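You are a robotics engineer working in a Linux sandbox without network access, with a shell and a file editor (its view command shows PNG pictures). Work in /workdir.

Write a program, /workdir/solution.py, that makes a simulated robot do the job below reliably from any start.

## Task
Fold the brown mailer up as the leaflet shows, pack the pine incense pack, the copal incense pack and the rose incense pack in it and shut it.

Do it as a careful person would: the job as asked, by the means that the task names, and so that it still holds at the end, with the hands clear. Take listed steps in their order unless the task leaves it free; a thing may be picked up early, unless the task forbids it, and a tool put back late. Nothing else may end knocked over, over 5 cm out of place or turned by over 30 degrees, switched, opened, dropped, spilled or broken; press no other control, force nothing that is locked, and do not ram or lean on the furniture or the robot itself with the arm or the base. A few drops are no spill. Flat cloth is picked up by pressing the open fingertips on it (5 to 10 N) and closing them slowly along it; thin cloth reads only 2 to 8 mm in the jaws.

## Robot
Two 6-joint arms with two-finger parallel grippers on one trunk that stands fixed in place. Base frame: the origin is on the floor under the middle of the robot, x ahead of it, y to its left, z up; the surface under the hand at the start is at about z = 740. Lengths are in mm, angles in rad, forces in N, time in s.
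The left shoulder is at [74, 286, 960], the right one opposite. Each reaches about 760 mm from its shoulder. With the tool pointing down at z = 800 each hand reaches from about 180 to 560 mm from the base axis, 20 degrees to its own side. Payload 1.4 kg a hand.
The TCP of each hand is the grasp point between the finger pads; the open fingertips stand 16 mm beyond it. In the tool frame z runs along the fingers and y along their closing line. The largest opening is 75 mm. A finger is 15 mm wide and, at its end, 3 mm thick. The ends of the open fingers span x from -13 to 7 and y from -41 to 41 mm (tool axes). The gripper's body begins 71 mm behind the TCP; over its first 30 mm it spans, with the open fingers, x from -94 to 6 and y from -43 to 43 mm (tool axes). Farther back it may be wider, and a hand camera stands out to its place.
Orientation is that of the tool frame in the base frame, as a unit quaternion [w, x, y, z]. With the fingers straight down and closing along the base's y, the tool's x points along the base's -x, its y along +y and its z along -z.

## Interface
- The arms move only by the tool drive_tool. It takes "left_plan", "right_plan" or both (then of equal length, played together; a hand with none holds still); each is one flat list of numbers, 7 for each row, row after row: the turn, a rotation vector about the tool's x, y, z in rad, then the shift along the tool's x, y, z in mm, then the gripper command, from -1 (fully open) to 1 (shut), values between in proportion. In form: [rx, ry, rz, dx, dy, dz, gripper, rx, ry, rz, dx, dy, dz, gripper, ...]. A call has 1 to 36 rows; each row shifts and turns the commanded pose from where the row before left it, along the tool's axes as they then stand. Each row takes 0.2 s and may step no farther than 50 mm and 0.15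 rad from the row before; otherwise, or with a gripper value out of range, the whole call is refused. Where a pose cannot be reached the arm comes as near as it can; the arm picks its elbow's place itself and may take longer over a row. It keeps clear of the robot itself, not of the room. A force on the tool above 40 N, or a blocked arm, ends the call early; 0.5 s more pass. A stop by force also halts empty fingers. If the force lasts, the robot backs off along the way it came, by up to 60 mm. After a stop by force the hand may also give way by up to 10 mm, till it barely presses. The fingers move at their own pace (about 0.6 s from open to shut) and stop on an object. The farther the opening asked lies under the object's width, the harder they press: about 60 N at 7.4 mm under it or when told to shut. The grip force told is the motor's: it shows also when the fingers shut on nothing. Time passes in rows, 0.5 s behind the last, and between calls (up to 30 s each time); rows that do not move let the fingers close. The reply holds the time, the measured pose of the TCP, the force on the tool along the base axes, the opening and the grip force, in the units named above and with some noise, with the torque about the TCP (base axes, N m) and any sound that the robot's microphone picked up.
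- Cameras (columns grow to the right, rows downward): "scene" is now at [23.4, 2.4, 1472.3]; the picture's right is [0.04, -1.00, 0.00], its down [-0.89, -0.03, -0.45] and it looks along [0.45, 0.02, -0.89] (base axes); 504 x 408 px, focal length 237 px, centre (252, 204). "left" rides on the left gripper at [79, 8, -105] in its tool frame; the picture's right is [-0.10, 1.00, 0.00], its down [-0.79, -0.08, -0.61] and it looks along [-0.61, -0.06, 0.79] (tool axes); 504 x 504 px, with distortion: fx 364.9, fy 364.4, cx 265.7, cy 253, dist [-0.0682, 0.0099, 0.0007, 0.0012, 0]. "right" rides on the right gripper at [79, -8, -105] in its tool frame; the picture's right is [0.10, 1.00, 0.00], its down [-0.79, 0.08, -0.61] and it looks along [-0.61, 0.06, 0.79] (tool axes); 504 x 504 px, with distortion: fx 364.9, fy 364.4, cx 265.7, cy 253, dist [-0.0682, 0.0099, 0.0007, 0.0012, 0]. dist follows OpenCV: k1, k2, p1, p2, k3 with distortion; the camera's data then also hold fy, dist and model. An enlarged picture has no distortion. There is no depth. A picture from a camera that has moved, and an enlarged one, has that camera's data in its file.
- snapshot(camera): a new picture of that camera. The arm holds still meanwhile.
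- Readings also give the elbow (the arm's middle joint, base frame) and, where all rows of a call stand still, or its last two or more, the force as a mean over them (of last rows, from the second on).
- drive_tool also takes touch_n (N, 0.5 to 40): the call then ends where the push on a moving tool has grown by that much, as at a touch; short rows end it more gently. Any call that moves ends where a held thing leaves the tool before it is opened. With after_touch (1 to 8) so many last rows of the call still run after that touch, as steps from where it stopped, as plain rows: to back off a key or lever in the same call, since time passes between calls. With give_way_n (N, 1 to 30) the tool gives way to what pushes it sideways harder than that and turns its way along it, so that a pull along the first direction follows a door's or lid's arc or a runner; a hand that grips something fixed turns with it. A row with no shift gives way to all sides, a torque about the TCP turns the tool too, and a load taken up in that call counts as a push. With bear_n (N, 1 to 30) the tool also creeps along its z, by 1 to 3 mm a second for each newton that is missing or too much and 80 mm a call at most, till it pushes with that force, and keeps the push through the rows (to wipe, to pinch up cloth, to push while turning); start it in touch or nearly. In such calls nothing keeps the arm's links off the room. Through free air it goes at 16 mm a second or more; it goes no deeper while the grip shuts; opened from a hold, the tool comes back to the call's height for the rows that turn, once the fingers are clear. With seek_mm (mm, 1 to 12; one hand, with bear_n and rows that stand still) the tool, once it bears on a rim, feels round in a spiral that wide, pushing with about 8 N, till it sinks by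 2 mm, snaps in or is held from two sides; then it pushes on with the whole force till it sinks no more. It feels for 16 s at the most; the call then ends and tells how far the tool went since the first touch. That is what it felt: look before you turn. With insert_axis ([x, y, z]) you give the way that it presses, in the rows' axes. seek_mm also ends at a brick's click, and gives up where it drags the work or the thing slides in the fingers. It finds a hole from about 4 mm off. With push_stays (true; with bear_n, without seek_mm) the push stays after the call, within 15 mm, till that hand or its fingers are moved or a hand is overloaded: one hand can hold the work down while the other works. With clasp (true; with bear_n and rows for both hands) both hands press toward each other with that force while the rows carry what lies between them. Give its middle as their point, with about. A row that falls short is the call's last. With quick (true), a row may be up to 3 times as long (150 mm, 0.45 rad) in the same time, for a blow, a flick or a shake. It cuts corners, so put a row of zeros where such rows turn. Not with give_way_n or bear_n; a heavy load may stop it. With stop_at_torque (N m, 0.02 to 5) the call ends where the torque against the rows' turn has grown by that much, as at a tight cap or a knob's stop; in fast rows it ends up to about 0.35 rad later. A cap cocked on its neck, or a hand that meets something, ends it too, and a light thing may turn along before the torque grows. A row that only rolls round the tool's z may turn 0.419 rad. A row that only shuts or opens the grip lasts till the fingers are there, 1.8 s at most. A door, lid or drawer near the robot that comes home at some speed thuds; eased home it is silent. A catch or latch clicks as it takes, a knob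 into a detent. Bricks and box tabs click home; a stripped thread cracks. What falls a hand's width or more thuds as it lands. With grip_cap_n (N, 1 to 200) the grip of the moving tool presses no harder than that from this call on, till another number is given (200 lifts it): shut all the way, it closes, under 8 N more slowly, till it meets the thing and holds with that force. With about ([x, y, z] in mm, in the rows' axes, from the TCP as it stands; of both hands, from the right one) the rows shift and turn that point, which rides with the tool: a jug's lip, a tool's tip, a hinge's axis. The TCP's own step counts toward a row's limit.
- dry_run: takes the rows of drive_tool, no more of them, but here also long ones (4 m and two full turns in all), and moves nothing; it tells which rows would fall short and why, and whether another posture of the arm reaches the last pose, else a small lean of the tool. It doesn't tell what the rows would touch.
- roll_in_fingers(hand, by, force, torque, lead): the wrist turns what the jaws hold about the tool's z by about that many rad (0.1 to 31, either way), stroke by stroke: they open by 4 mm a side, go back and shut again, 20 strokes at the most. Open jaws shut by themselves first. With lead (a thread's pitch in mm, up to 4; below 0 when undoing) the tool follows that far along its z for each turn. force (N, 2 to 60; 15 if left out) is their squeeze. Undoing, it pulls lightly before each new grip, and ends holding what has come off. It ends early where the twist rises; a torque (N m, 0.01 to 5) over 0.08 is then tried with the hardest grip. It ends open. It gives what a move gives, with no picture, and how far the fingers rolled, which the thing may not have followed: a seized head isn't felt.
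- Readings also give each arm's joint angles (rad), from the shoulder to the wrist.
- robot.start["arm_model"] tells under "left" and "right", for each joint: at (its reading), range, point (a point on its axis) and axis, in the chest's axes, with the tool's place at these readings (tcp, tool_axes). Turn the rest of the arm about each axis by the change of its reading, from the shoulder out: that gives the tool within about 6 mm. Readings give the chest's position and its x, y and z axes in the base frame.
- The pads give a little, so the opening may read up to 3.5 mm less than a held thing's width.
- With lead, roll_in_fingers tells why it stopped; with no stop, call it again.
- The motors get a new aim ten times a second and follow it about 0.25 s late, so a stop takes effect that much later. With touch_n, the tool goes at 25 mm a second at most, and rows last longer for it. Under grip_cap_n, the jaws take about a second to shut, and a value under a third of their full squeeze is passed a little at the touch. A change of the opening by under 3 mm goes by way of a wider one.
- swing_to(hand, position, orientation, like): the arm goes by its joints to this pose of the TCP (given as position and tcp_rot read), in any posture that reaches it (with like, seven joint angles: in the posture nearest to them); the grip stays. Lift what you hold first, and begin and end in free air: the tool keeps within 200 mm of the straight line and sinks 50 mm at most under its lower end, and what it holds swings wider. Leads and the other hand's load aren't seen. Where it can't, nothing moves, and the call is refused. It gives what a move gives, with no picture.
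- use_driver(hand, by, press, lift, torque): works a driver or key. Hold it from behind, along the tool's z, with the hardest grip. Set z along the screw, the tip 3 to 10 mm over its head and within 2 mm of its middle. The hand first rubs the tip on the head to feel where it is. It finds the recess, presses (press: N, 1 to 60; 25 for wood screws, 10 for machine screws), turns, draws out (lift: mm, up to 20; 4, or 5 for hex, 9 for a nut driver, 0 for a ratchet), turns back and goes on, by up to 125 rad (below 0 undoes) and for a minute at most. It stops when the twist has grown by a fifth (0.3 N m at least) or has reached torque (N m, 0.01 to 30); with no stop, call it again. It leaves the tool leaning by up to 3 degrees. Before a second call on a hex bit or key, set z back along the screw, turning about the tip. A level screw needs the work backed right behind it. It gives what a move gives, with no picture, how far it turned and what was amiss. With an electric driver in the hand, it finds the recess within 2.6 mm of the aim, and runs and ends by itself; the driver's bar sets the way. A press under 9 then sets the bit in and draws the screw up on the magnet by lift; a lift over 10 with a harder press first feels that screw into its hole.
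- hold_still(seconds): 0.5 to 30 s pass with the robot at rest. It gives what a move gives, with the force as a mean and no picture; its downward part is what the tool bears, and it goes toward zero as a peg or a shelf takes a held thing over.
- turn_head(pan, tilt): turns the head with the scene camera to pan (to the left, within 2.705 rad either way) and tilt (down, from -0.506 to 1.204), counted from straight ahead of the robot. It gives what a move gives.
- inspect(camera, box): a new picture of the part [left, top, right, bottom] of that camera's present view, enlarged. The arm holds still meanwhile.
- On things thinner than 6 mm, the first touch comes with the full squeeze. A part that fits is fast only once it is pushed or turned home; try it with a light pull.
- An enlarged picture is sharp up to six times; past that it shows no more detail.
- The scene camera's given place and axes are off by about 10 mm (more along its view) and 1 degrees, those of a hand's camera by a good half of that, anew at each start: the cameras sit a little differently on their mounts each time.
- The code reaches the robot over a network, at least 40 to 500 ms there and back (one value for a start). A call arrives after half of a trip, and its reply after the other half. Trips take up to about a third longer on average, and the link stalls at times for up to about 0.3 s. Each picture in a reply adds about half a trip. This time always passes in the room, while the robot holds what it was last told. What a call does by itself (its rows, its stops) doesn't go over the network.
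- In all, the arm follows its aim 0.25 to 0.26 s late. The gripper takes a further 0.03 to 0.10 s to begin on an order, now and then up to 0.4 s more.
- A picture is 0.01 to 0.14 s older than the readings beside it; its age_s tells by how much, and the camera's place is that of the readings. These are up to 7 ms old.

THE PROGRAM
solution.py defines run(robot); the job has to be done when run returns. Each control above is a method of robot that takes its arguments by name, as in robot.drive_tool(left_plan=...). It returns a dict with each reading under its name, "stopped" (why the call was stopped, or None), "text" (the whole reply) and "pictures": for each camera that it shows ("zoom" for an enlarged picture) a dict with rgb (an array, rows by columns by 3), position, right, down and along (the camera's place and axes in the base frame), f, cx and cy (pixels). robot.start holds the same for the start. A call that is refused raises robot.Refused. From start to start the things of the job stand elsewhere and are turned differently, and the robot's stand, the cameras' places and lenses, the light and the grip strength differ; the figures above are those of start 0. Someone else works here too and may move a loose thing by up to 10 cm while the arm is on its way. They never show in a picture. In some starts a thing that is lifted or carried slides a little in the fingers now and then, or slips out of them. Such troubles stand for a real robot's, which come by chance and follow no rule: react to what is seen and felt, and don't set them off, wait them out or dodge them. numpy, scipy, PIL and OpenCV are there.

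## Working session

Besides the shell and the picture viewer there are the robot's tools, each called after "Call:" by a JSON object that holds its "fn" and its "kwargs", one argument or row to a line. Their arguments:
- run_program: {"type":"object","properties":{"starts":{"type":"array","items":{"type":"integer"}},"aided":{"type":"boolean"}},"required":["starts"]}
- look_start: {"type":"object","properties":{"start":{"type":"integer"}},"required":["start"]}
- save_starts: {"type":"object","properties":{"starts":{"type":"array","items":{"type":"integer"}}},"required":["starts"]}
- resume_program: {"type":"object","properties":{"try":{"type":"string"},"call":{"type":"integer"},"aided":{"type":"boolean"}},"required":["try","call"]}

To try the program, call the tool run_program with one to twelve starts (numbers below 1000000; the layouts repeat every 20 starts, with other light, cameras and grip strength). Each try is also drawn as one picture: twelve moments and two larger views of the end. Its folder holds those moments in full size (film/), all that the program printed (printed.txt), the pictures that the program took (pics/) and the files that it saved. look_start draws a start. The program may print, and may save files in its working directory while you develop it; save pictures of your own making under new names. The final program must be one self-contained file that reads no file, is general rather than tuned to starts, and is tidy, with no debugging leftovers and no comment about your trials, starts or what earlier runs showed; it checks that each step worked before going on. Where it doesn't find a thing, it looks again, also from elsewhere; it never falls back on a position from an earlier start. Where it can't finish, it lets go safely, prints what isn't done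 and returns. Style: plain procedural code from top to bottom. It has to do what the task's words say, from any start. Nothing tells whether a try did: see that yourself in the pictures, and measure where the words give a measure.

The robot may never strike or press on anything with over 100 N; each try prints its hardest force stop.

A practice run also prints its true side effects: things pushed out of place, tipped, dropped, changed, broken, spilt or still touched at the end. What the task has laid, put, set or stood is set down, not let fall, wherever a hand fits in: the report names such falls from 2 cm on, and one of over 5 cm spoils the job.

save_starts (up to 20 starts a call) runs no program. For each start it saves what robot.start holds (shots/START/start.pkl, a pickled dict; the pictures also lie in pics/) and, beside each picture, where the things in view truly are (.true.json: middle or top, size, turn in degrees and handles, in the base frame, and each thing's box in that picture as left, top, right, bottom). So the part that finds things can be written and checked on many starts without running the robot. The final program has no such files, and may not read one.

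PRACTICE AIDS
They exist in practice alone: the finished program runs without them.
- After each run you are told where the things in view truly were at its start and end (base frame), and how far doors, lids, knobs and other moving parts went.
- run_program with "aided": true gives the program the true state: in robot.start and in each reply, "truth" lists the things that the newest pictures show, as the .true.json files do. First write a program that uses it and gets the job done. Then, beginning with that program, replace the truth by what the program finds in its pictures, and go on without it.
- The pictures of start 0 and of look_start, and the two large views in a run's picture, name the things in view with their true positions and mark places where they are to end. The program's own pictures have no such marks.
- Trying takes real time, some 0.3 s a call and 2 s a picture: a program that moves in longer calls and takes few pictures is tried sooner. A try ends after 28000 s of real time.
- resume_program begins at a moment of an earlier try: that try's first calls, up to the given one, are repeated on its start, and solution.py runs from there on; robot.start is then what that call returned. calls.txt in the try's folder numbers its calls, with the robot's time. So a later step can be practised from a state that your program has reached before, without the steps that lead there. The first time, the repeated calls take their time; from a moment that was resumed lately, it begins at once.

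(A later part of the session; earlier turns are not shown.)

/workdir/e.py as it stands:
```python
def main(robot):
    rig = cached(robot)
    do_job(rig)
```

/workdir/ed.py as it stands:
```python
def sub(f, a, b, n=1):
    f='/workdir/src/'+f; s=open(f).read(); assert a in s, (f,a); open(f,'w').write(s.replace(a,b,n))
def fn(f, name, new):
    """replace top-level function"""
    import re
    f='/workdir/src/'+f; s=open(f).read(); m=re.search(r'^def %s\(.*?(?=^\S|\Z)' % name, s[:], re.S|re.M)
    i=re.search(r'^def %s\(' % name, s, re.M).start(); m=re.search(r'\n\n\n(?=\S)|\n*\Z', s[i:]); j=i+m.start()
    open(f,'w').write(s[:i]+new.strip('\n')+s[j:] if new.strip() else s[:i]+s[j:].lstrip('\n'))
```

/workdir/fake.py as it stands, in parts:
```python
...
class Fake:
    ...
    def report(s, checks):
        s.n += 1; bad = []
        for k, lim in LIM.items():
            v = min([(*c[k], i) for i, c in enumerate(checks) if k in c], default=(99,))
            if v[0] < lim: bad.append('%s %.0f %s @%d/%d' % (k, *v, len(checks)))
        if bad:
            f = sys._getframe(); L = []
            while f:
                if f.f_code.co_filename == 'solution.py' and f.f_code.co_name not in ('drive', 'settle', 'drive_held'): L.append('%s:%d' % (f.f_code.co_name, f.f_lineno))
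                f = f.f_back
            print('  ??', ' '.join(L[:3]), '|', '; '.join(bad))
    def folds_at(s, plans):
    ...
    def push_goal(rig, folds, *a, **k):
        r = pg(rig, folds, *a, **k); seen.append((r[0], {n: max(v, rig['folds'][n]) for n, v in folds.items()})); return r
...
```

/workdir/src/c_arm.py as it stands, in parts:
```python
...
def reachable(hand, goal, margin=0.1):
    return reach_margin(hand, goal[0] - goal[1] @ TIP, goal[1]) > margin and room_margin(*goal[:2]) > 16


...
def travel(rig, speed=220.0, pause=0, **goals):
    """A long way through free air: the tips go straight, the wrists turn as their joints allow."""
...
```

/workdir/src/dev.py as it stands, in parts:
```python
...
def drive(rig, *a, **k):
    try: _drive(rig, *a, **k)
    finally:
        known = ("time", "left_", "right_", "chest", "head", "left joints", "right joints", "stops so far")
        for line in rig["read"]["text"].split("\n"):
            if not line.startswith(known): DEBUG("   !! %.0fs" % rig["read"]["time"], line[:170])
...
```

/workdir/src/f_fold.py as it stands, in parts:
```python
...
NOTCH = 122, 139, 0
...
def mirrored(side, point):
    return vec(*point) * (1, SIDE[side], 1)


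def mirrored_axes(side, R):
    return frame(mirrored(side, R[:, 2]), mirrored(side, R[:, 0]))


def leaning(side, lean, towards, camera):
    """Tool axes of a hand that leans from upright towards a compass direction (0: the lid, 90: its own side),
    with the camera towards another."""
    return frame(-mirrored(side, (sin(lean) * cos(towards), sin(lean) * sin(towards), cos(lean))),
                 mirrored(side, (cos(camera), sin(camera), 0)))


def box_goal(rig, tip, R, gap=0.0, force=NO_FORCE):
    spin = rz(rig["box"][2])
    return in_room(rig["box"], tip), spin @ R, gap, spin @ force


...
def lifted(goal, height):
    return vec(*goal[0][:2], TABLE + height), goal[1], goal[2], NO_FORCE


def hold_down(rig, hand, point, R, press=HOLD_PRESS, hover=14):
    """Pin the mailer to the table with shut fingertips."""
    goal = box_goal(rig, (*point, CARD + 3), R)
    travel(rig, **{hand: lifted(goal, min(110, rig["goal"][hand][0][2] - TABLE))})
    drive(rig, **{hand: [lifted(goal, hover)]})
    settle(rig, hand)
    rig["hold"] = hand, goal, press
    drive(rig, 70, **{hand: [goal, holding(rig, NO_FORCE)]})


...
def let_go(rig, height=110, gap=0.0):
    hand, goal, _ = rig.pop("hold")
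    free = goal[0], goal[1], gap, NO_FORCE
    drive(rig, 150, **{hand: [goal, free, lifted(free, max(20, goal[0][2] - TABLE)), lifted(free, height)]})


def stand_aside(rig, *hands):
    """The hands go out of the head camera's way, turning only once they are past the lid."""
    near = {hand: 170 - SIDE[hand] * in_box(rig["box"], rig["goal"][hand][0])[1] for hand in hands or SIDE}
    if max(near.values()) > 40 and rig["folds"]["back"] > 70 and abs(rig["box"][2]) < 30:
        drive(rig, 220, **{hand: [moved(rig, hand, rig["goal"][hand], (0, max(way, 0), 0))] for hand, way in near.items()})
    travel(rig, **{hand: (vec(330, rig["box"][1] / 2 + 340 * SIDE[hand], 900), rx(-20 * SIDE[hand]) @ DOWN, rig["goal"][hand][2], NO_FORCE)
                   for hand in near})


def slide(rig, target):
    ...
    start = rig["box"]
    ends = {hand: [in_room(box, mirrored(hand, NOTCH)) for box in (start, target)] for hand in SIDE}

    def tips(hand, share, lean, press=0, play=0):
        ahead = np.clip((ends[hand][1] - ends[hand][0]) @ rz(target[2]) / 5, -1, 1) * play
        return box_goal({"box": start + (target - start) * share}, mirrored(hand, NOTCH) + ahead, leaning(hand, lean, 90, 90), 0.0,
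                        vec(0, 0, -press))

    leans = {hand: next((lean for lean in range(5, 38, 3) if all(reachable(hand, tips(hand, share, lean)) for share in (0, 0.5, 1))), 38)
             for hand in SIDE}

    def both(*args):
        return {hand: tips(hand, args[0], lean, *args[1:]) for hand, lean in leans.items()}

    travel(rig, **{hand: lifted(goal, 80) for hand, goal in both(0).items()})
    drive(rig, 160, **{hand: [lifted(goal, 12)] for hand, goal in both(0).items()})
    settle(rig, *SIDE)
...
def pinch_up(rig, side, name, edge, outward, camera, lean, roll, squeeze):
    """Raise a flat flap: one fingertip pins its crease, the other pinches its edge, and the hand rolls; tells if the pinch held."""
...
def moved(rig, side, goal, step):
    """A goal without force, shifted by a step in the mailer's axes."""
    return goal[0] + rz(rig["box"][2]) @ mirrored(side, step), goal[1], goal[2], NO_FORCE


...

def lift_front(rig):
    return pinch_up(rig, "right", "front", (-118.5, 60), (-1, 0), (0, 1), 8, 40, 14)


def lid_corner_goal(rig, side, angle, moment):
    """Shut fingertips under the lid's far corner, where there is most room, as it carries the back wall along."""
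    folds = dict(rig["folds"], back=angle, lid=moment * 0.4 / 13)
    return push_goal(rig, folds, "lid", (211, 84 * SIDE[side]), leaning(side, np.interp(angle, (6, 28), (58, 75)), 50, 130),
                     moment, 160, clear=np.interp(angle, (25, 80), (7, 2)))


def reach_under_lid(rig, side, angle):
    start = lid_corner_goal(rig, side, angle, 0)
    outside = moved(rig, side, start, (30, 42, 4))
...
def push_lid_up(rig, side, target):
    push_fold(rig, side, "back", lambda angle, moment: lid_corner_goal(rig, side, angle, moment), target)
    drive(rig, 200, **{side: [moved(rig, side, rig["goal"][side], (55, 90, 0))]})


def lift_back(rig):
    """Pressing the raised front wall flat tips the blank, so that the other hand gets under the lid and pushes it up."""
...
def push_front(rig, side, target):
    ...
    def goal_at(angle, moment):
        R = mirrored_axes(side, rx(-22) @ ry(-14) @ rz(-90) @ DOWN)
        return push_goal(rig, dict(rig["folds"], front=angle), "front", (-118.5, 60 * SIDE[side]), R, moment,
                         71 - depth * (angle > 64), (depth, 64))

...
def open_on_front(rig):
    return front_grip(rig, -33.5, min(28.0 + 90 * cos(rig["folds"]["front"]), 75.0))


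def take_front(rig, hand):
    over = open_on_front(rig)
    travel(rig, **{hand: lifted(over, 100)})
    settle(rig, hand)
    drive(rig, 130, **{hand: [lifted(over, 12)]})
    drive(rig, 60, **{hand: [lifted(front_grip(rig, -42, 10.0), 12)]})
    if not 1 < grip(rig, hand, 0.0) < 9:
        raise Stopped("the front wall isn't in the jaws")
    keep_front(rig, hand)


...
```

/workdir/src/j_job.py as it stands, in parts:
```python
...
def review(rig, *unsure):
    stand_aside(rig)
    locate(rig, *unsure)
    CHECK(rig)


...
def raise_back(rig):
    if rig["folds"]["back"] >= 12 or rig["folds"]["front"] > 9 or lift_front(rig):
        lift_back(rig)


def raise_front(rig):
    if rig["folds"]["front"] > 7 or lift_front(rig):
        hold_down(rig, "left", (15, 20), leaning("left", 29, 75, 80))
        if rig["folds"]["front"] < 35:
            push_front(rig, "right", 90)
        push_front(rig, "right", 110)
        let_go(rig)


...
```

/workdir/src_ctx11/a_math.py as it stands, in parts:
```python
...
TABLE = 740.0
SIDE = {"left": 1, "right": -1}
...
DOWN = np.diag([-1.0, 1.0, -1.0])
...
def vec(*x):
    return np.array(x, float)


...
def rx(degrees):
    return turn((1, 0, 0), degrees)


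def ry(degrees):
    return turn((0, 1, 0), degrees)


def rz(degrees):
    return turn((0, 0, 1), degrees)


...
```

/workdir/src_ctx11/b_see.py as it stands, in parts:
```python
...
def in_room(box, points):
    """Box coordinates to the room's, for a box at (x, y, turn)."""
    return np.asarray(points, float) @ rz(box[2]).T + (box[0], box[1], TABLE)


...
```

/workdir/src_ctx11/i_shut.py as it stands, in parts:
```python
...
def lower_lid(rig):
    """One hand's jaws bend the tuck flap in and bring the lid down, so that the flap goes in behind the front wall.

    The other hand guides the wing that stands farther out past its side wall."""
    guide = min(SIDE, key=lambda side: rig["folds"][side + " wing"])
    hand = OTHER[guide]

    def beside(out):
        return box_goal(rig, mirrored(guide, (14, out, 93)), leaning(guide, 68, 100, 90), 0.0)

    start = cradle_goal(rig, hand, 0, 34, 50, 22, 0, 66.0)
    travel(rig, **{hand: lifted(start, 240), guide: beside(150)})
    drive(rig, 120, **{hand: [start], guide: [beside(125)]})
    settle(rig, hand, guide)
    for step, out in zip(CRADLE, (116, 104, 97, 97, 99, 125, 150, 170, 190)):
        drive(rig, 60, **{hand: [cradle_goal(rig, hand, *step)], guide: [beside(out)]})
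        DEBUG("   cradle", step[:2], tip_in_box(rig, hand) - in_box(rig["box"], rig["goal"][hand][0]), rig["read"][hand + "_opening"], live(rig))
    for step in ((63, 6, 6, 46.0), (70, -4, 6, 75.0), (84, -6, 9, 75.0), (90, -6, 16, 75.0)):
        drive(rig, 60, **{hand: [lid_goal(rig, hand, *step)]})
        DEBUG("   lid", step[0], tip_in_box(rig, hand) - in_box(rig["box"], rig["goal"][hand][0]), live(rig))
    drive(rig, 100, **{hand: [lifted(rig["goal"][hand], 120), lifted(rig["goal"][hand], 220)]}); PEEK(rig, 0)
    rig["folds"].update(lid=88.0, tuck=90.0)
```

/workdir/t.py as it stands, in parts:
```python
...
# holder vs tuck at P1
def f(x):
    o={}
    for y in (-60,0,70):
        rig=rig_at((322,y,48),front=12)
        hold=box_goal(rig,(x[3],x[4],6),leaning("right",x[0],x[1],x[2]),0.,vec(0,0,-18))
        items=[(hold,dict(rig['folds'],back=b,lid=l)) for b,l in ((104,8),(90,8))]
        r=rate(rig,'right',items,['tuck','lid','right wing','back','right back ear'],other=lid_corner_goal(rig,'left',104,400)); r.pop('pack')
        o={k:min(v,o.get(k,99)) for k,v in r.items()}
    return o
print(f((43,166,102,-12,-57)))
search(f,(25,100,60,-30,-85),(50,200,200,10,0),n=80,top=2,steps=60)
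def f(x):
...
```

```bash
cd /workdir && sed -i 's/((104,8),(90,8))/((104,20),(90,18))/' t.py && python3 - <<'EOF'
s=open('t.py').read(); s=s[:s.index("def f(x):",100)].replace("(25,100,60,-30,-85),(50,200,200,10,0),n=80,top=2,steps=60","(25,80,40,-36,-90),(52,200,200,10,0),n=150,top=3,steps=80"); open('t.py','w').write(s)
EOF
python3 t.py; grep -n "LID" runs/047_start3/printed.txt | head -8
```

```text
{'plate': np.float64(10.277863717798766), 'reach': np.float64(33.69238199809212), 'table': np.float64(18.782334860586843), 'avoid': np.float64(-19.5521926153106), 'arms': np.float64(91.47941318356705)}
16 [ 49. 140. 115. -25. -83.] {'plate': 72, 'reach': 25, 'table': 16, 'avoid': 16, 'arms': 99}
17 [ 47. 143. 112. -30. -90.] {'plate': 63, 'reach': 17, 'table': 17, 'avoid': 17, 'arms': 99}
15 [ 49. 163. 200. -35. -86.] {'plate': 17, 'reach': 61, 'table': 15, 'avoid': 16, 'arms': 99}
22:focus | B=53.9 F=12.0 LID=1.0 Rt=-1.2 | 354 -12 741 yaw -93 tilt 0
26:abort 128s | B=53.9 F=12.0 LID=1.0 Rt=-1.2 | 354 -12 741 yaw -93 tilt 0
```

```bash
cd /workdir && sed -i 's/(25,80,40,-36,-90),(52,200,200,10,0)/(25,80,40,-10,-92),(47,200,200,10,0)/' t.py && python3 t.py
```

```text
{'plate': np.float64(10.277863717798766), 'reach': np.float64(33.69238199809212), 'table': np.float64(18.782334860586843), 'avoid': np.float64(-19.5521926153106), 'arms': np.float64(91.47941318356705)}
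5 [ 44. 138. 104.  -9. -85.] {'plate': 77, 'reach': 8, 'table': 18, 'avoid': 5, 'arms': 99}
-3 [ 47. 125. 200.  -8. -78.] {'plate': 99, 'reach': 82, 'table': 17, 'avoid': -3, 'arms': 99}
-3 [ 43. 136. 114.   5. -92.] {'plate': 99, 'reach': 33, 'table': 19, 'avoid': -3, 'arms': 99}
```

```bash
cd /workdir && python3 - <<'EOF'
from ed import *
fn('f_fold.py','lid_corner_goal','''
def lid_corner_goal(rig, side, angle, moment):
    """Shut fingertips under the lid as it carries the back wall along: at its far corner, where there is most room,
    then nearer to the wall, so that the lid itself bends less."""
    u, v = np.interp(angle, (50, 92), (211, 150)), np.interp(angle, (50, 92), (84, 35))
    folds = dict(rig["folds"], back=angle, lid=moment * (u - 118.7) / (u - 47.5) / 18)
    return push_goal(rig, folds, "lid", (u, v * SIDE[side]), leaning(side, np.interp(angle, (6, 28), (58, 75)), 50, 130),
                     moment, u - 50, clear=np.interp(angle, (25, 80), (7, 2)))
''')
sub('f_fold.py','''        R = mirrored_axes(side, rx(-22) @ ry(-14) @ rz(-90) @ DOWN)
        return push_goal(rig, dict(rig["folds"], front=angle), "front", (-118.5, 60 * SIDE[side]), R, moment,''','''        return push_goal(rig, dict(rig["folds"], front=angle), "front", (-118.5, -74), ry(-13) @ rz(-90) @ DOWN, moment,''')
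sub('f_fold.py','(0, 1), 8, 40, 14)','(0, 1), 12, 40, 14)')
sub('f_fold.py','''        return box_goal({"box": start + (target - start) * share}, mirrored(hand, NOTCH) + ahead, leaning(hand, lean, 90, 90), 0.0,
                        vec(0, 0, -press))''','''        R = leaning(hand, lean, 100 + lean, 100 + lean)
        return in_room(start + (target - start) * share, mirrored(hand, NOTCH) + ahead) - R[:, 0] * (4, 4, 0), R, 0.0, vec(0, 0, -press)''')
sub('f_fold.py','for lean in range(5, 38, 3) if all(reachable(hand, tips(hand, share, lean)) for share in (0, 0.5, 1))), 38)','for lean in range(5, 42, 3) if all(reachable(hand, tips(hand, share, lean)) for share in (0, 0.5, 1))), 42)')
sub('f_fold.py','''def take_front(rig, hand):
    over = open_on_front(rig)
''','''def take_front(rig, hand):
    over = open_on_front(rig)
    if 20 < rig["box"][2] < 80:
        travel(rig, **{hand: lifted(moved(rig, hand, over, (20, 110, 0)), 150)})
''')
sub('i_shut.py','lifted(rig["goal"][hand], 120), lifted(rig["goal"][hand], 220)','lifted(rig["goal"][hand], 130)')
s=open('fake.py').read()
s=s.replace("if v[0] < lim: bad","if v[0] < lim and not (v[1].startswith('finger') and v[1].endswith('/front') and v[0] > -2): bad")
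s=s.replace("            print('  ??', ' '.join(L[:3]), '|', '; '.join(bad))","""            key = (L[0].split(':')[0], [b.split()[0] for b in bad]); val = min(float(b.split()[1]) for b in bad)
            if key != getattr(s, 'last', (0, 0))[0] or val < s.last[1] - 3: print('  ??', ' '.join(L[:2]), '|', '; '.join(bad)); s.last = key, val""")
open('fake.py','w').write(s)
EOF
./mk.sh e.py; python3 fake.py 284 72 -8 70 2>&1 | cut -c1-170 | sed -n '1,/== square/p' & python3 fake.py 302 -194 13 -60 2>&1 | cut -c1-170 | sed -n '1,/== square/p' > o1.txt; wait; cat o1.txt
```

```text
== room 0
== sliding the blank into reach 0
  ?? slide:995 attempt:1681 | rreach -3 J3 @3/5
== raising the back wall 16
  ?? pinch_up:1016 lift_front:1073 | rreach -29 J4 @7/8
  ?? push_fold:1045 push_lid_up:1095 | lpanel -1 finger45/tuck @3/22; rpanel 4 j5/tuck @21/22
  ?? push_lid_up:1096 lift_back:1110 | lreach -11 J4 @2/3
  ?? let_go:955 lift_back:1111 | lreach -11 J4 @0/7
  ?? travel:616 stand_aside:963 | lreach -9 J4 @0/19
== raising the front wall 68
  ?? travel:616 hold_down:935 | lpanel 2 finger45/tuck @3/9
  ?? push_fold:1045 push_front:1127 | lplate 7 cam* @9/10
  ?? travel:616 stand_aside:963 | lpanel 2 finger45/tuck @4/9
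== turning the blank straight 100
== raising the right side 123
== raising the left side 141
== folding the left side 159
  ?? push_fold:1045 push_ear:1147 | lpanel 3 finger52/left wing @1/10
  ?? roll_side:1176 fold_side:1759 | lpanel 0 finger45/left outer @28/29
  ?? roll_side:1183 fold_side:1759 | lpanel -17 j5/tuck @6/7
== folding the right side 215
  ?? push_fold:1045 push_ear:1147 | rpanel 3 finger52/right wing @1/10
  ?? roll_side:1176 fold_side:1759 | rpanel 0 finger45/right outer @28/29
  ?? roll_side:1183 fold_side:1759 | rpanel -9 j5/tuck @6/7
== square 272
== room 0
== sliding the blank into reach 0
  ?? slide:995 attempt:1681 | rreach -3 J3 @4/5
== raising the back wall 18
  ?? pinch_up:1016 lift_front:1073 | rreach 3 J4 @7/8
  ?? push_fold:1045 push_lid_up:1095 | lpanel -1 finger45/tuck @3/22
== raising the front wall 70
== turning the blank straight 101
== raising the right side 125
== raising the left side 142
== folding the left side 160
  ?? roll_side:1176 fold_side:1759 | lpanel 0 finger45/left outer @28/29
  ?? roll_side:1183 fold_side:1759 | lpanel -9 j5/tuck @6/7
== folding the right side 217
  ?? push_fold:1045 push_ear:1147 | rpanel 3 finger52/right wing @1/10
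  ?? roll_side:1173 fold_side:1759 | rrack 11 finger66 @1/2
  ?? roll_side:1176 fold_side:1759 | rpanel 0 finger45/right outer @28/29
  ?? roll_side:1183 fold_side:1759 | rpanel -17 j5/tuck @6/7
== square 274
```

```bash
cd /workdir && python3 - <<'EOF'
from ed import *
fn('f_fold.py','lift_front','''
def lift_front(rig):
    hand = "left" if rig["box"][1] > -12 else "right"
    return pinch_up(rig, hand, "front", (-118.5, -60 * SIDE[hand]), (-1, 0), (0, 1), 12, 40, 14)
''')
sub('f_fold.py','''    if 20 < rig["box"][2] < 80:
        travel(rig, **{hand: lifted(moved(rig, hand, over, (20, 110, 0)), 150)})
''','''    if behind_lid(rig, hand):
        travel(rig, **{hand: lifted(over, 190)})
''')
sub('f_fold.py','''def hold_down(''','''def behind_lid(rig, hand):
    """While the blank lies aslant, its raised lid stands between the left hand's side and the floor."""
    return hand == "left" and 20 < rig["box"][2] < 80 and rig["folds"]["back"] > 25


def hold_down(''')
sub('f_fold.py','''    travel(rig, **{hand: lifted(goal, min(110, rig["goal"][hand][0][2] - TABLE))})''','''    travel(rig, **{hand: lifted(goal, 190 if behind_lid(rig, hand) else min(110, rig["goal"][hand][0][2] - TABLE))})''')
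sub('f_fold.py','''    drive(rig, 150, **{hand: [goal, free, lifted(free, max(20, goal[0][2] - TABLE)), lifted(free, height)]})''','''    drive(rig, 150, **{hand: [goal, free, lifted(free, 20), lifted(free, 190 if behind_lid(rig, hand) else height)]})''')
sub('f_fold.py','''340 * SIDE[hand], 900)''','''340 * SIDE[hand], 900 + 40 * behind_lid(rig, hand))''')
sub('f_fold.py','(55, 90, 0)','(40, 75, 0)')
sub('j_job.py','''    if rig["folds"]["back"] >= 12 or rig["folds"]["front"] > 9 or lift_front(rig):
        lift_back(rig)''','''    if rig["folds"]["back"] >= 12 or lift_front(rig):
        stand_aside(rig, "left")
        lift_back(rig)''')
sub('j_job.py','''        hold_down(rig, "left", (15, 20)''','''        stand_aside(rig)
        hold_down(rig, "left", (15, 20)''')
EOF
./mk.sh e.py; python3 fake.py 284 72 -8 70 2>&1 | cut -c1-170 | sed -n '1,/== raising the right/p' & python3 fake.py 302 -94 13 -10 2>&1 | cut -c1-170 | sed -n '1,/== raising the right/p' > o1.txt; wait; cat o1.txt;  python3 fake.py 302 -94 13 -20 2>&1 | cut -c1-170 | sed -n '1,/== raising the right/p'
```

```text
== room 0
== sliding the blank into reach 0
  ?? slide:1000 attempt:1687 | rreach -3 J3 @3/5
== raising the back wall 16
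  ?? push_fold:1050 push_lid_up:1101 | lpanel -1 finger45/tuck @3/22; rpanel 4 j5/tuck @21/22
  ?? push_lid_up:1102 lift_back:1116 | lreach -6 J4 @2/3
  ?? let_go:960 lift_back:1117 | lreach -6 J4 @0/7
  ?? travel:616 stand_aside:968 | lreach -5 J4 @0/19
== raising the front wall 72
  ?? push_fold:1050 push_front:1133 | lplate 7 cam* @9/10
== turning the blank straight 107
== raising the right side 130
== room 0
== sliding the blank into reach 0
  ?? slide:1000 attempt:1687 | rreach 6 J3 @4/5
== raising the back wall 16
  ?? push_fold:1050 push_lid_up:1101 | lpanel -1 finger45/tuck @3/22; rpanel 4 j5/tuck @21/22
== raising the front wall 73
== turning the blank straight 107
  ?? travel:616 take_front:1239 | lreach 6 J4 @11/12
== raising the right side 131
== room 0
== sliding the blank into reach 0
  ?? slide:1000 attempt:1687 | rreach -3 J3 @3/5
== raising the back wall 16
  ?? pinch_up:1021 lift_front:1079 | rreach -2 J4 @7/8
  ?? push_fold:1050 push_lid_up:1101 | lpanel -1 finger45/tuck @3/22; rpanel 4 j5/tuck @21/22
== raising the front wall 70
== turning the blank straight 104
  ?? travel:616 take_front:1239 | lreach 4 J4 @11/12
== raising the right side 128
```

Call:
{"fn": "run_program", "kwargs": {
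  "starts": [3,1,12,17,5,7],
  "aided": true
}}

```text
start 3: the program ran to its end; ended at 80 s after 50 calls; force stops 0; side effects: none; picture: runs/068_start3/film.png
truly, at the start (base frame, mm): brown mailer middle [362.0, -10.0, 741.0], turned -93.0 degrees; pine incense pack middle [450.0, 313.0, 748.0], turned -72.0 degrees; brown mailer inside top [366.0, -10.0, 743.0], turned -93.0 degrees; copal incense pack middle [530.0, -226.0, 748.0], turned -79.0 degrees; rose incense pack middle [392.0, -311.0, 748.0], turned -89.0 degrees; brown mailer right inner wall middle [352.0, -236.0, 741.0], turned to -0.0 degrees (shut 90.0, open 0.0); brown mailer right wall top middle [353.0, -198.0, 741.0], turned to -0.0 degrees (shut 90.0, open 0.0); brown mailer right outer wall middle [355.0, -159.0, 741.0], turned to -0.0 degrees (shut 90.0, open 0.0); brown mailer right back ear middle [437.0, -145.0, 741.0], turned to 0.0 degrees (shut 90.0, open 0.0); brown mailer right front ear middle [275.0, -137.0, 741.0], turned to -0.0 degrees (shut 90.0, open 0.0); brown mailer right lid wing middle [519.0, -145.0, 741.0], turned to 0.0 degrees (shut 90.0, open 0.0); mould wall middle [377.0, -455.0, 763.0], turned -90.0 degrees; blue t-shirt middle [489.0, 640.0, 742.0], its own corners (two of the hem, then the upper outer ends) [[229.0, 822.0, 742.0], [229.0, 458.0, 743.0], [616.0, 365.0, 743.0], [616.0, 915.0, 743.0]], the middle of its top edge [713.0, 640.0, 742.0], 100% lying open; mould wall middle [346.0, -455.0, 763.0], turned -90.0 degrees; mould wall middle [408.0, -455.0, 763.0], turned -90.0 degrees; mould wall middle [315.0, -455.0, 763.0], turned -90.0 degrees
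truly, at the end (base frame, mm): brown mailer middle [326.0, 15.0, 742.0], turned -45.0 degrees; pine incense pack middle [274.0, 395.0, 748.0], turned -62.0 degrees; brown mailer inside top [329.0, 18.0, 743.0], turned -45.0 degrees; copal incense pack middle [565.0, -253.0, 748.0], turned -61.0 degrees; rose incense pack middle [392.0, -311.0, 748.0], turned -89.0 degrees; mould wall middle [315.0, -455.0, 763.0], turned -90.0 degrees; mould wall middle [346.0, -455.0, 763.0], turned -90.0 degrees; mould wall middle [377.0, -455.0, 763.0], turned -90.0 degrees; mould wall middle [408.0, -455.0, 763.0], turned -90.0 degrees; brown mailer left lid wing middle [352.0, 220.0, 742.0], turned to 0.1 degrees (shut 90.0, open 0.0); rammer middle [446.0, -455.0, 771.0], turned -90.0 degrees; parts rack middle [420.0, -455.0, 749.0], turned -90.0 degrees; rammer middle [486.0, -455.0, 771.0], turned -90.0 degrees; brown mailer left back ear middle [292.0, 165.0, 742.0], turned to 0.2 degrees (shut 90.0, open 0.0); brown mailer right front ear middle [360.0, -135.0, 742.0], turned to 0.0 degrees (shut 90.0, open 0.0); rammer middle [526.0, -455.0, 771.0], turned -90.0 degrees
truly, parts that move: brown mailer right inner wall turns from 90 (shut) to 0 (open) degrees: -0 at the start, -0 to -0 on the way, 0 at the end; brown mailer right wall top turns from 90 (shut) to 0 (open) degrees: -0 at the start, -0 to -0 on the way, 0 at the end; brown mailer right outer wall turns from 90 (shut) to 0 (open) degrees: -0 at the start, -0 to -0 on the way, 0 at the end; brown mailer right back ear turns from 90 (shut) to 0 (open) degrees: 0 at the start, 0 to 0.2 on the way, 0.1 at the end; brown mailer right front ear turns from 90 (shut) to 0 (open) degrees: -0 at the start, -0 to -0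 on the way, 0 at the end; brown mailer right lid wing turns from 90 (shut) to 0 (open) degrees: 0 at the start, 0 to 0.2 on the way, -0 at the end; brown mailer left inner wall turns from 90 (shut) to 0 (open) degrees: -0 at the start, -0 to -0 on the way, -0 at the end; brown mailer left wall top turns from 90 (shut) to 0 (open) degrees: -0 at the start, -0 to 0.1 on the way, 0.1 at the end
EXC Failed("the mailer isn't seen in the shape that it should have") [('sliding the blank into reach', 61.5)] ['do_job:1839', 'fold_tray:1775', 'repeat:1706', 'review:1695', 'locate:869']

start 1: the program ran to its end; ended at 138 s after 76 calls; force stops 0; side effects: none; picture: runs/068_start1/film.png
truly, at the start (base frame, mm): brown mailer middle [293.0, 69.0, 741.0], turned -98.0 degrees; pine incense pack middle [364.0, 391.0, 748.0], turned -75.0 degrees; brown mailer inside top [297.0, 69.0, 743.0], turned -98.0 degrees; copal incense pack middle [475.0, -159.0, 748.0], turned -84.0 degrees; rose incense pack middle [424.0, -254.0, 748.0], turned 80.0 degrees; brown mailer right back ear middle [355.0, -72.0, 741.0], turned to 0.0 degrees (shut 90.0, open 0.0); brown mailer right outer wall middle [272.0, -78.0, 741.0], turned to -0.0 degrees (shut 90.0, open 0.0); brown mailer right wall top middle [266.0, -116.0, 741.0], turned to -0.0 degrees (shut 90.0, open 0.0); brown mailer left outer wall middle [315.0, 217.0, 741.0], turned to -0.0 degrees (shut 90.0, open 0.0); brown mailer right inner wall middle [261.0, -154.0, 741.0], turned to -0.0 degrees (shut 90.0, open 0.0); brown mailer left back ear middle [393.0, 187.0, 741.0], turned to 0.0 degrees (shut 90.0, open 0.0); brown mailer back wall middle [376.0, 58.0, 741.0], turned to -0.0 degrees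 (shut 90.0, open 0.0); brown mailer left front ear middle [232.0, 211.0, 741.0], turned to -0.0 degrees (shut 90.0, open 0.0); brown mailer right lid wing middle [437.0, -81.0, 741.0], turned to 0.0 degrees (shut 90.0, open 0.0); brown mailer front wall middle [211.0, 81.0, 741.0], turned to -0.0 degrees (shut 90.0, open 0.0); brown mailer left wall top middle [320.0, 255.0, 741.0], turned to -0.0 degrees (shut 90.0, open 0.0)
truly, at the end (base frame, mm): brown mailer middle [323.0, 39.0, 742.0], turned -44.0 degrees; pine incense pack middle [302.0, 457.0, 748.0], turned -76.0 degrees; brown mailer inside top [326.0, 42.0, 743.0], turned -44.0 degrees; copal incense pack middle [524.0, -173.0, 748.0], turned -60.0 degrees; rose incense pack middle [564.0, -223.0, 748.0], turned 119.0 degrees; mould wall middle [327.0, -405.0, 763.0], turned -90.0 degrees; mould wall middle [358.0, -405.0, 763.0], turned -90.0 degrees; mould wall middle [296.0, -405.0, 763.0], turned -90.0 degrees; rammer middle [396.0, -405.0, 771.0], turned -90.0 degrees; mould wall middle [265.0, -405.0, 763.0], turned -90.0 degrees; parts rack middle [370.0, -405.0, 749.0], turned -90.0 degrees; rammer middle [436.0, -405.0, 771.0], turned -90.0 degrees; brown mailer left lid wing middle [346.0, 245.0, 742.0], turned to 0.1 degrees (shut 90.0, open 0.0); rammer middle [476.0, -405.0, 771.0], turned -90.0 degrees; brown mailer left back ear middle [287.0, 188.0, 742.0], turned to 0.0 degrees (shut 90.0, open 0.0); brown mailer right front ear middle [359.0, -111.0, 742.0], turned to 0.3 degrees (shut 90.0, open 0.0)
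truly, parts that move: brown mailer right back ear turns from 90 (shut) to 0 (open) degrees: 0 at the start, 0 to 0.1 on the way, 0.1 at the end; brown mailer right outer wall turns from 90 (shut) to 0 (open) degrees: -0 at the start, -0 to 0.2 on the way, 0 at the end; brown mailer right wall top turns from 90 (shut) to 0 (open) degrees: -0 at the start, -0 to -0 on the way, -0 at the end; brown mailer left outer wall turns from 90 (shut) to 0 (open) degrees: -0 at the start, -0 to -0 on the way, -0 at the end; brown mailer right inner wall turns from 90 (shut) to 0 (open) degrees: -0 at the start, -0 to -0 on the way, -0 at the end; brown mailer left back ear turns from 90 (shut) to 0 (open) degrees: 0 at the start, 0 to 0.1 on the way, 0 at the end; brown mailer back wall turns from 90 (shut) to 0 (open) degrees: -0 at the start, -0.1 to -0 on the way, -0 at the end; brown mailer left front ear turns from 90 (shut) to 0 (open) degrees: -0 at the start, -0 to 0.1 on the way, 0.1 at the end
EXC Failed("the mailer isn't seen in the shape that it should have") [('raising the back wall', 106.8)] ['do_job:1839', 'fold_tray:1776', 'repeat:1706', 'review:1695', 'locate:869']

start 12: the program ran to its end; ended at 7 s after 4 calls; force stops 0; side effects: none; picture: runs/068_start12/film.png
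truly, at the start (base frame, mm): brown mailer middle [238.0, -99.0, 741.0], turned -86.0 degrees; pine incense pack middle [351.0, 266.0, 748.0], turned -86.0 degrees; brown mailer inside top [242.0, -99.0, 743.0], turned -86.0 degrees; copal incense pack middle [463.0, -284.0, 748.0], turned -71.0 degrees; rose incense pack middle [450.0, -368.0, 748.0], turned -91.0 degrees; brown mailer left back ear middle [309.0, 38.0, 741.0], turned to 0.0 degrees (shut 90.0, open 0.0); brown mailer left outer wall middle [227.0, 50.0, 741.0], turned to -0.0 degrees (shut 90.0, open 0.0); brown mailer left wall top middle [224.0, 88.0, 741.0], turned to -0.0 degrees (shut 90.0, open 0.0); brown mailer left inner wall middle [221.0, 126.0, 741.0], turned to -0.0 degrees (shut 90.0, open 0.0); brown mailer left lid wing middle [391.0, 41.0, 741.0], turned to 0.0 degrees (shut 90.0, open 0.0); brown mailer back wall middle [321.0, -93.0, 741.0], turned to -0.0 degrees (shut 90.0, open 0.0); brown mailer lid middle [402.0, -87.0, 741.0], turned to -0.0 degrees (shut 90.0, open 0.0); brown mailer front wall middle [155.0, -105.0, 741.0], turned to -0.0 degrees (shut 90.0, open 0.0); brown mailer right inner wall middle [255.0, -324.0, 741.0], turned to -0.0 degrees (shut 90.0, open 0.0); brown mailer right wall top middle [252.0, -286.0, 741.0], turned to -0.0 degrees (shut 90.0, open 0.0); brown mailer right back ear middle [329.0, -223.0, 741.0], turned to 0.0 degrees (shut 90.0, open 0.0)
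truly, at the end (base frame, mm): brown mailer middle [238.0, -99.0, 741.0], turned -86.0 degrees; pine incense pack middle [351.0, 266.0, 748.0], turned -86.0 degrees; brown mailer inside top [242.0, -99.0, 743.0], turned -86.0 degrees; copal incense pack middle [463.0, -284.0, 748.0], turned -71.0 degrees; rose incense pack middle [450.0, -368.0, 748.0], turned -91.0 degrees; mould wall middle [296.0, -555.0, 763.0], turned -90.0 degrees; mould wall middle [265.0, -555.0, 763.0], turned -90.0 degrees; mould wall middle [327.0, -555.0, 763.0], turned -90.0 degrees; mould wall middle [358.0, -555.0, 763.0], turned -90.0 degrees; brown mailer right inner wall middle [255.0, -324.0, 741.0], turned to -0.0 degrees (shut 90.0, open 0.0); rammer middle [396.0, -555.0, 771.0], turned -90.0 degrees; parts rack middle [370.0, -555.0, 749.0], turned -90.0 degrees; brown mailer right wall top middle [252.0, -286.0, 741.0], turned to -0.0 degrees (shut 90.0, open 0.0); rammer middle [436.0, -555.0, 771.0], turned -90.0 degrees; blue t-shirt middle [439.0, 540.0, 742.0], its own corners (two of the hem, then the upper outer ends) [[179.0, 722.0, 742.0], [179.0, 358.0, 743.0], [566.0, 265.0, 743.0], [566.0, 815.0, 743.0]], the middle of its top edge [663.0, 540.0, 742.0], 100% lying open; brown mailer right outer wall middle [249.0, -248.0, 741.0], turned to -0.0 degrees (shut 90.0, open 0.0)
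truly, parts that move: brown mailer left back ear turns from 90 (shut) to 0 (open) degrees: 0 at the start, 0 to 0 on the way, 0 at the end; brown mailer left outer wall turns from 90 (shut) to 0 (open) degrees: -0 at the start, -0 to -0 on the way, -0 at the end; brown mailer left wall top turns from 90 (shut) to 0 (open) degrees: -0 at the start, -0 to -0 on the way, -0 at the end; brown mailer left inner wall turns from 90 (shut) to 0 (open) degrees: -0 at the start, -0 to -0 on the way, -0 at the end; brown mailer left lid wing turns from 90 (shut) to 0 (open) degrees: 0 at the start, 0 to 0 on the way, 0 at the end; brown mailer back wall turns from 90 (shut) to 0 (open) degrees: -0 at the start, -0 to -0 on the way, -0 at the end; brown mailer lid turns from 90 (shut) to 0 (open) degrees: -0 at the start, -0 to -0 on the way, -0 at the end; brown mailer front wall turns from 90 (shut) to 0 (open) degrees: -0 at the start, -0 to -0 on the way, -0 at the end
EXC Failed("the mailer isn't seen in the shape that it should have") [('room', 0.0)] ['do_job:1839', 'make_room:1722', 'locate:869']

start 17: the program ran to its end; ended at 88 s after 49 calls; force stops 0; side effects: none; picture: runs/068_start17/film.png
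truly, at the start (base frame, mm): brown mailer middle [315.0, -191.0, 741.0], turned -76.0 degrees; pine incense pack middle [414.0, 185.0, 748.0], turned -110.0 degrees; brown mailer inside top [318.0, -190.0, 743.0], turned -76.0 degrees; copal incense pack middle [526.0, -356.0, 748.0], turned -90.0 degrees; rose incense pack middle [563.0, -463.0, 748.0], turned 71.0 degrees; brown mailer left inner wall middle [260.0, 28.0, 741.0], turned to -0.0 degrees (shut 90.0, open 0.0); brown mailer left wall top middle [269.0, -9.0, 741.0], turned to -0.0 degrees (shut 90.0, open 0.0); brown mailer left outer wall middle [278.0, -46.0, 741.0], turned to -0.0 degrees (shut 90.0, open 0.0); brown mailer left back ear middle [362.0, -44.0, 741.0], turned to 0.0 degrees (shut 90.0, open 0.0); brown mailer left front ear middle [204.0, -84.0, 741.0], turned to -0.0 degrees (shut 90.0, open 0.0); brown mailer left lid wing middle [442.0, -27.0, 741.0], turned to 0.0 degrees (shut 90.0, open 0.0); brown mailer right front ear middle [267.0, -337.0, 741.0], turned to -0.0 degrees (shut 90.0, open 0.0); brown mailer right outer wall middle [351.0, -335.0, 741.0], turned to -0.0 degrees (shut 90.0, open 0.0); brown mailer right wall top middle [360.0, -373.0, 741.0], turned to -0.0 degrees (shut 90.0, open 0.0); brown mailer right inner wall middle [369.0, -410.0, 741.0], turned to -0.0 degrees (shut 90.0, open 0.0); brown mailer back wall middle [395.0, -171.0, 741.0], turned to -0.0 degrees (shut 90.0, open 0.0)
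truly, at the end (base frame, mm): brown mailer middle [329.0, -53.0, 742.0], turned -45.0 degrees; pine incense pack middle [255.0, 264.0, 748.0], turned -90.0 degrees; brown mailer inside top [332.0, -50.0, 743.0], turned -45.0 degrees; copal incense pack middle [584.0, -368.0, 748.0], turned -59.0 degrees; rose incense pack middle [563.0, -463.0, 748.0], turned 71.0 degrees; brown mailer left lid wing middle [353.0, 153.0, 742.0], turned to 0.0 degrees (shut 90.0, open 0.0); brown mailer right front ear middle [364.0, -203.0, 742.0], turned to 0.1 degrees (shut 90.0, open 0.0); brown mailer right inner wall middle [489.0, -212.0, 742.0], turned to 0.1 degrees (shut 90.0, open 0.0); mould wall middle [346.0, -605.0, 763.0], turned -90.0 degrees; mould wall middle [377.0, -605.0, 763.0], turned -90.0 degrees; brown mailer right wall top middle [462.0, -185.0, 742.0], turned to 0.1 degrees (shut 90.0, open 0.0); mould wall middle [315.0, -605.0, 763.0], turned -90.0 degrees; brown mailer left back ear middle [294.0, 97.0, 742.0], turned to -0.0 degrees (shut 90.0, open 0.0); blue t-shirt middle [489.0, 490.0, 742.0], its own corners (two of the hem, then the upper outer ends) [[229.0, 672.0, 742.0], [229.0, 308.0, 743.0], [616.0, 215.0, 743.0], [616.0, 765.0, 743.0]], the middle of its top edge [713.0, 490.0, 742.0], 100% lying open; mould wall middle [408.0, -605.0, 763.0], turned -90.0 degrees; brown mailer right outer wall middle [435.0, -158.0, 742.0], turned to 0.0 degrees (shut 90.0, open 0.0)
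truly, parts that move: brown mailer left inner wall turns from 90 (shut) to 0 (open) degrees: -0 at the start, -0 to 0.2 on the way, 0.2 at the end; brown mailer left wall top turns from 90 (shut) to 0 (open) degrees: -0 at the start, -0 to 0.3 on the way, 0.3 at the end; brown mailer left outer wall turns from 90 (shut) to 0 (open) degrees: -0 at the start, -0 to 0.2 on the way, 0 at the end; brown mailer left back ear turns from 90 (shut) to 0 (open) degrees: 0 at the start, -0.1 to 1.2 on the way, -0 at the end; brown mailer left front ear turns from 90 (shut) to 0 (open) degrees: -0 at the start, -0 to -0 on the way, 0 at the end; brown mailer left lid wing turns from 90 (shut) to 0 (open) degrees: 0 at the start, 0 to 0 on the way, 0 at the end; brown mailer right front ear turns from 90 (shut) to 0 (open) degrees: -0 at the start, -0 to 0.1 on the way, 0.1 at the end; brown mailer right outer wall turns from 90 (shut) to 0 (open) degrees: -0 at the start, -0 to 0.3 on the way, 0 at the end
EXC Failed("the mailer isn't seen in the shape that it should have") [('sliding the blank into reach', 68.1)] ['do_job:1839', 'fold_tray:1775', 'repeat:1706', 'review:1695', 'locate:869']

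start 5: the program ran to its end; ended at 78 s after 52 calls; force stops 0; side effects: none; picture: runs/068_start5/film.png
truly, at the start (base frame, mm): brown mailer middle [337.0, 71.0, 741.0], turned -64.0 degrees; pine incense pack middle [410.0, 349.0, 748.0], turned -62.0 degrees; brown mailer inside top [340.0, 72.0, 743.0], turned -64.0 degrees; copal incense pack middle [548.0, -174.0, 748.0], turned -74.0 degrees; rose incense pack middle [443.0, -265.0, 748.0], turned -85.0 degrees; brown mailer left back ear middle [353.0, 224.0, 741.0], turned to 0.0 degrees (shut 90.0, open 0.0); brown mailer right front ear middle [320.0, -83.0, 741.0], turned to -0.0 degrees (shut 90.0, open 0.0); brown mailer left outer wall middle [272.0, 205.0, 741.0], turned to -0.0 degrees (shut 90.0, open 0.0); brown mailer left wall top middle [255.0, 240.0, 741.0], turned to -0.0 degrees (shut 90.0, open 0.0); brown mailer right outer wall middle [401.0, -64.0, 741.0], turned to -0.0 degrees (shut 90.0, open 0.0); brown mailer left lid wing middle [428.0, 257.0, 741.0], turned to 0.0 degrees (shut 90.0, open 0.0); brown mailer right wall top middle [418.0, -99.0, 741.0], turned to -0.0 degrees (shut 90.0, open 0.0); brown mailer back wall middle [412.0, 107.0, 741.0], turned to -0.0 degrees (shut 90.0, open 0.0); brown mailer right inner wall middle [435.0, -133.0, 741.0], turned to -0.0 degrees (shut 90.0, open 0.0); brown mailer left inner wall middle [239.0, 274.0, 741.0], turned to -0.0 degrees (shut 90.0, open 0.0); brown mailer left front ear middle [207.0, 153.0, 741.0], turned to -0.0 degrees (shut 90.0, open 0.0)
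truly, at the end (base frame, mm): brown mailer middle [334.0, 22.0, 742.0], turned -42.0 degrees; pine incense pack middle [291.0, 407.0, 748.0], turned -75.0 degrees; brown mailer inside top [337.0, 25.0, 743.0], turned -42.0 degrees; copal incense pack middle [546.0, -188.0, 748.0], turned -59.0 degrees; rose incense pack middle [566.0, -254.0, 748.0], turned -60.0 degrees; mould wall middle [346.0, -455.0, 763.0], turned -90.0 degrees; mould wall middle [315.0, -455.0, 763.0], turned -90.0 degrees; mould wall middle [377.0, -455.0, 763.0], turned -90.0 degrees; mould wall middle [408.0, -455.0, 763.0], turned -90.0 degrees; rammer middle [446.0, -455.0, 771.0], turned -90.0 degrees; brown mailer left lid wing middle [347.0, 229.0, 742.0], turned to 0.0 degrees (shut 90.0, open 0.0); parts rack middle [420.0, -455.0, 749.0], turned -90.0 degrees; rammer middle [486.0, -455.0, 771.0], turned -90.0 degrees; brown mailer left back ear middle [291.0, 170.0, 742.0], turned to 0.0 degrees (shut 90.0, open 0.0); rammer middle [526.0, -455.0, 771.0], turned -90.0 degrees; brown mailer right front ear middle [377.0, -126.0, 742.0], turned to 0.0 degrees (shut 90.0, open 0.0)
truly, parts that move: brown mailer left back ear turns from 90 (shut) to 0 (open) degrees: 0 at the start, 0 to 0 on the way, 0 at the end; brown mailer right front ear turns from 90 (shut) to 0 (open) degrees: -0 at the start, -0 to -0 on the way, 0 at the end; brown mailer left outer wall turns from 90 (shut) to 0 (open) degrees: -0 at the start, -0 to -0 on the way, -0 at the end; brown mailer left wall top turns from 90 (shut) to 0 (open) degrees: -0 at the start, -0 to -0 on the way, 0 at the end; brown mailer right outer wall turns from 90 (shut) to 0 (open) degrees: -0 at the start, -0 to -0 on the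 way, 0 at the end; brown mailer left lid wing turns from 90 (shut) to 0 (open) degrees: 0 at the start, 0 to 0 on the way, 0 at the end; brown mailer right wall top turns from 90 (shut) to 0 (open) degrees: -0 at the start, -0 to -0 on the way, 0 at the end; brown mailer back wall turns from 90 (shut) to 0 (open) degrees: -0 at the start, -0 to -0 on the way, -0 at the end
EXC Failed("the mailer isn't seen in the shape that it should have") [('sliding the blank into reach', 58.8)] ['do_job:1839', 'fold_tray:1775', 'repeat:1706', 'review:1695', 'locate:869']

start 7: the program ran to its end; ended at 315 s after 171 calls; force stops 1, the hardest at 40 N; side effects: none; picture: runs/068_start7/film.png
truly, at the start (base frame, mm): brown mailer middle [365.0, 4.0, 741.0], turned -93.0 degrees; pine incense pack middle [396.0, 336.0, 748.0], turned -79.0 degrees; brown mailer inside top [369.0, 4.0, 743.0], turned -93.0 degrees; copal incense pack middle [611.0, -210.0, 748.0], turned -64.0 degrees; rose incense pack middle [531.0, -310.0, 748.0], turned 91.0 degrees; mould wall middle [315.0, -455.0, 763.0], turned -90.0 degrees; mould wall middle [346.0, -455.0, 763.0], turned -90.0 degrees; brown mailer left front ear middle [290.0, 138.0, 741.0], turned to -0.0 degrees (shut 90.0, open 0.0); mould wall middle [377.0, -455.0, 763.0], turned -90.0 degrees; brown mailer front wall middle [282.0, 8.0, 741.0], turned to 0.0 degrees (shut 90.0, open 0.0); mould wall middle [408.0, -455.0, 763.0], turned -90.0 degrees; brown mailer left outer wall middle [372.0, 153.0, 741.0], turned to -0.0 degrees (shut 90.0, open 0.0); brown mailer left wall top middle [374.0, 192.0, 741.0], turned to -0.0 degrees (shut 90.0, open 0.0); rammer middle [446.0, -455.0, 771.0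], turned -90.0 degrees; parts rack middle [420.0, -455.0, 749.0], turned -90.0 degrees; brown mailer left inner wall middle [375.0, 230.0, 741.0], turned to -0.0 degrees (shut 90.0, open 0.0)
truly, at the end (base frame, mm): brown mailer middle [333.0, 141.0, 773.0], turned -104.0 degrees; pine incense pack middle [259.0, 392.0, 748.0], turned -60.0 degrees; copal incense pack middle [611.0, -210.0, 748.0], turned -64.0 degrees; rose incense pack middle [531.0, -310.0, 748.0], turned 91.0 degrees; brown mailer left wall top middle [404.0, 239.0, 826.0], turned to 91.7 degrees (shut 90.0, open 0.0); brown mailer left inner wall middle [381.0, 240.0, 800.0], turned to 87.7 degrees (shut 90.0, open 0.0); brown mailer left front ear middle [347.0, 252.0, 836.0], turned to 88.5 degrees (shut 90.0, open 0.0); brown mailer left outer wall middle [382.0, 247.0, 800.0], turned to 88.7 degrees (shut 90.0, open 0.0); brown mailer left back ear middle [427.0, 232.0, 762.0], turned to 88.3 degrees (shut 90.0, open 0.0); brown mailer front wall middle [300.0, 149.0, 839.0], turned to 53.7 degrees (shut 90.0, open 0.0); brown mailer right inner wall middle [285.0, -78.0, 780.0], turned to 15.8 degrees (shut 90.0, open 0.0); brown mailer right wall top middle [288.0, -41.0, 773.0], turned to -1.3 degrees (shut 90.0, open 0.0); brown mailer back wall middle [403.0, 124.0, 742.0], turned to 40.6 degrees (shut 90.0, open 0.0); brown mailer right outer wall middle [298.0, -4.0, 773.0], turned to -0.1 degrees (shut 90.0, open 0.0); brown mailer right back ear middle [370.0, -2.0, 742.0], turned to 0.0 degrees (shut 90.0, open 0.0); brown mailer right lid wing middle [450.0, -19.0, 742.0], turned to -0.0 degrees (shut 90.0, open 0.0)
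truly, parts that move: brown mailer left front ear turns from 90 (shut) to 0 (open) degrees: -0 at the start, -0 to 109.9 on the way, 88.5 at the end; brown mailer front wall turns from 90 (shut) to 0 (open) degrees: 0 at the start, 0 to 125.9 on the way, 53.7 at the end; brown mailer left outer wall turns from 90 (shut) to 0 (open) degrees: -0 at the start, -0.1 to 90.2 on the way, 88.7 at the end; brown mailer left wall top turns from 90 (shut) to 0 (open) degrees: -0 at the start, -2.4 to 94.6 on the way, 91.7 at the end; brown mailer left inner wall turns from 90 (shut) to 0 (open) degrees: -0 at the start, -0 to 128 on the way, 87.7 at the end; brown mailer right inner wall turns from 90 (shut) to 0 (open) degrees: -0 at the start, -0 to 49.8 on the way, 15.8 at the end; brown mailer left back ear turns from 90 (shut) to 0 (open) degrees: 0 at the start, 0 to 113.7 on the way, 88.3 at the end; brown mailer left lid wing turns from 90 (shut) to 0 (open) degrees: 0 at the start, 0 to 0.1 on the way, 0.1 at the end
EXC Failed("the right side wall didn't lock") [('folding the right side', 295.1)] ['do_job:1839', 'fold_tray:1785']
```

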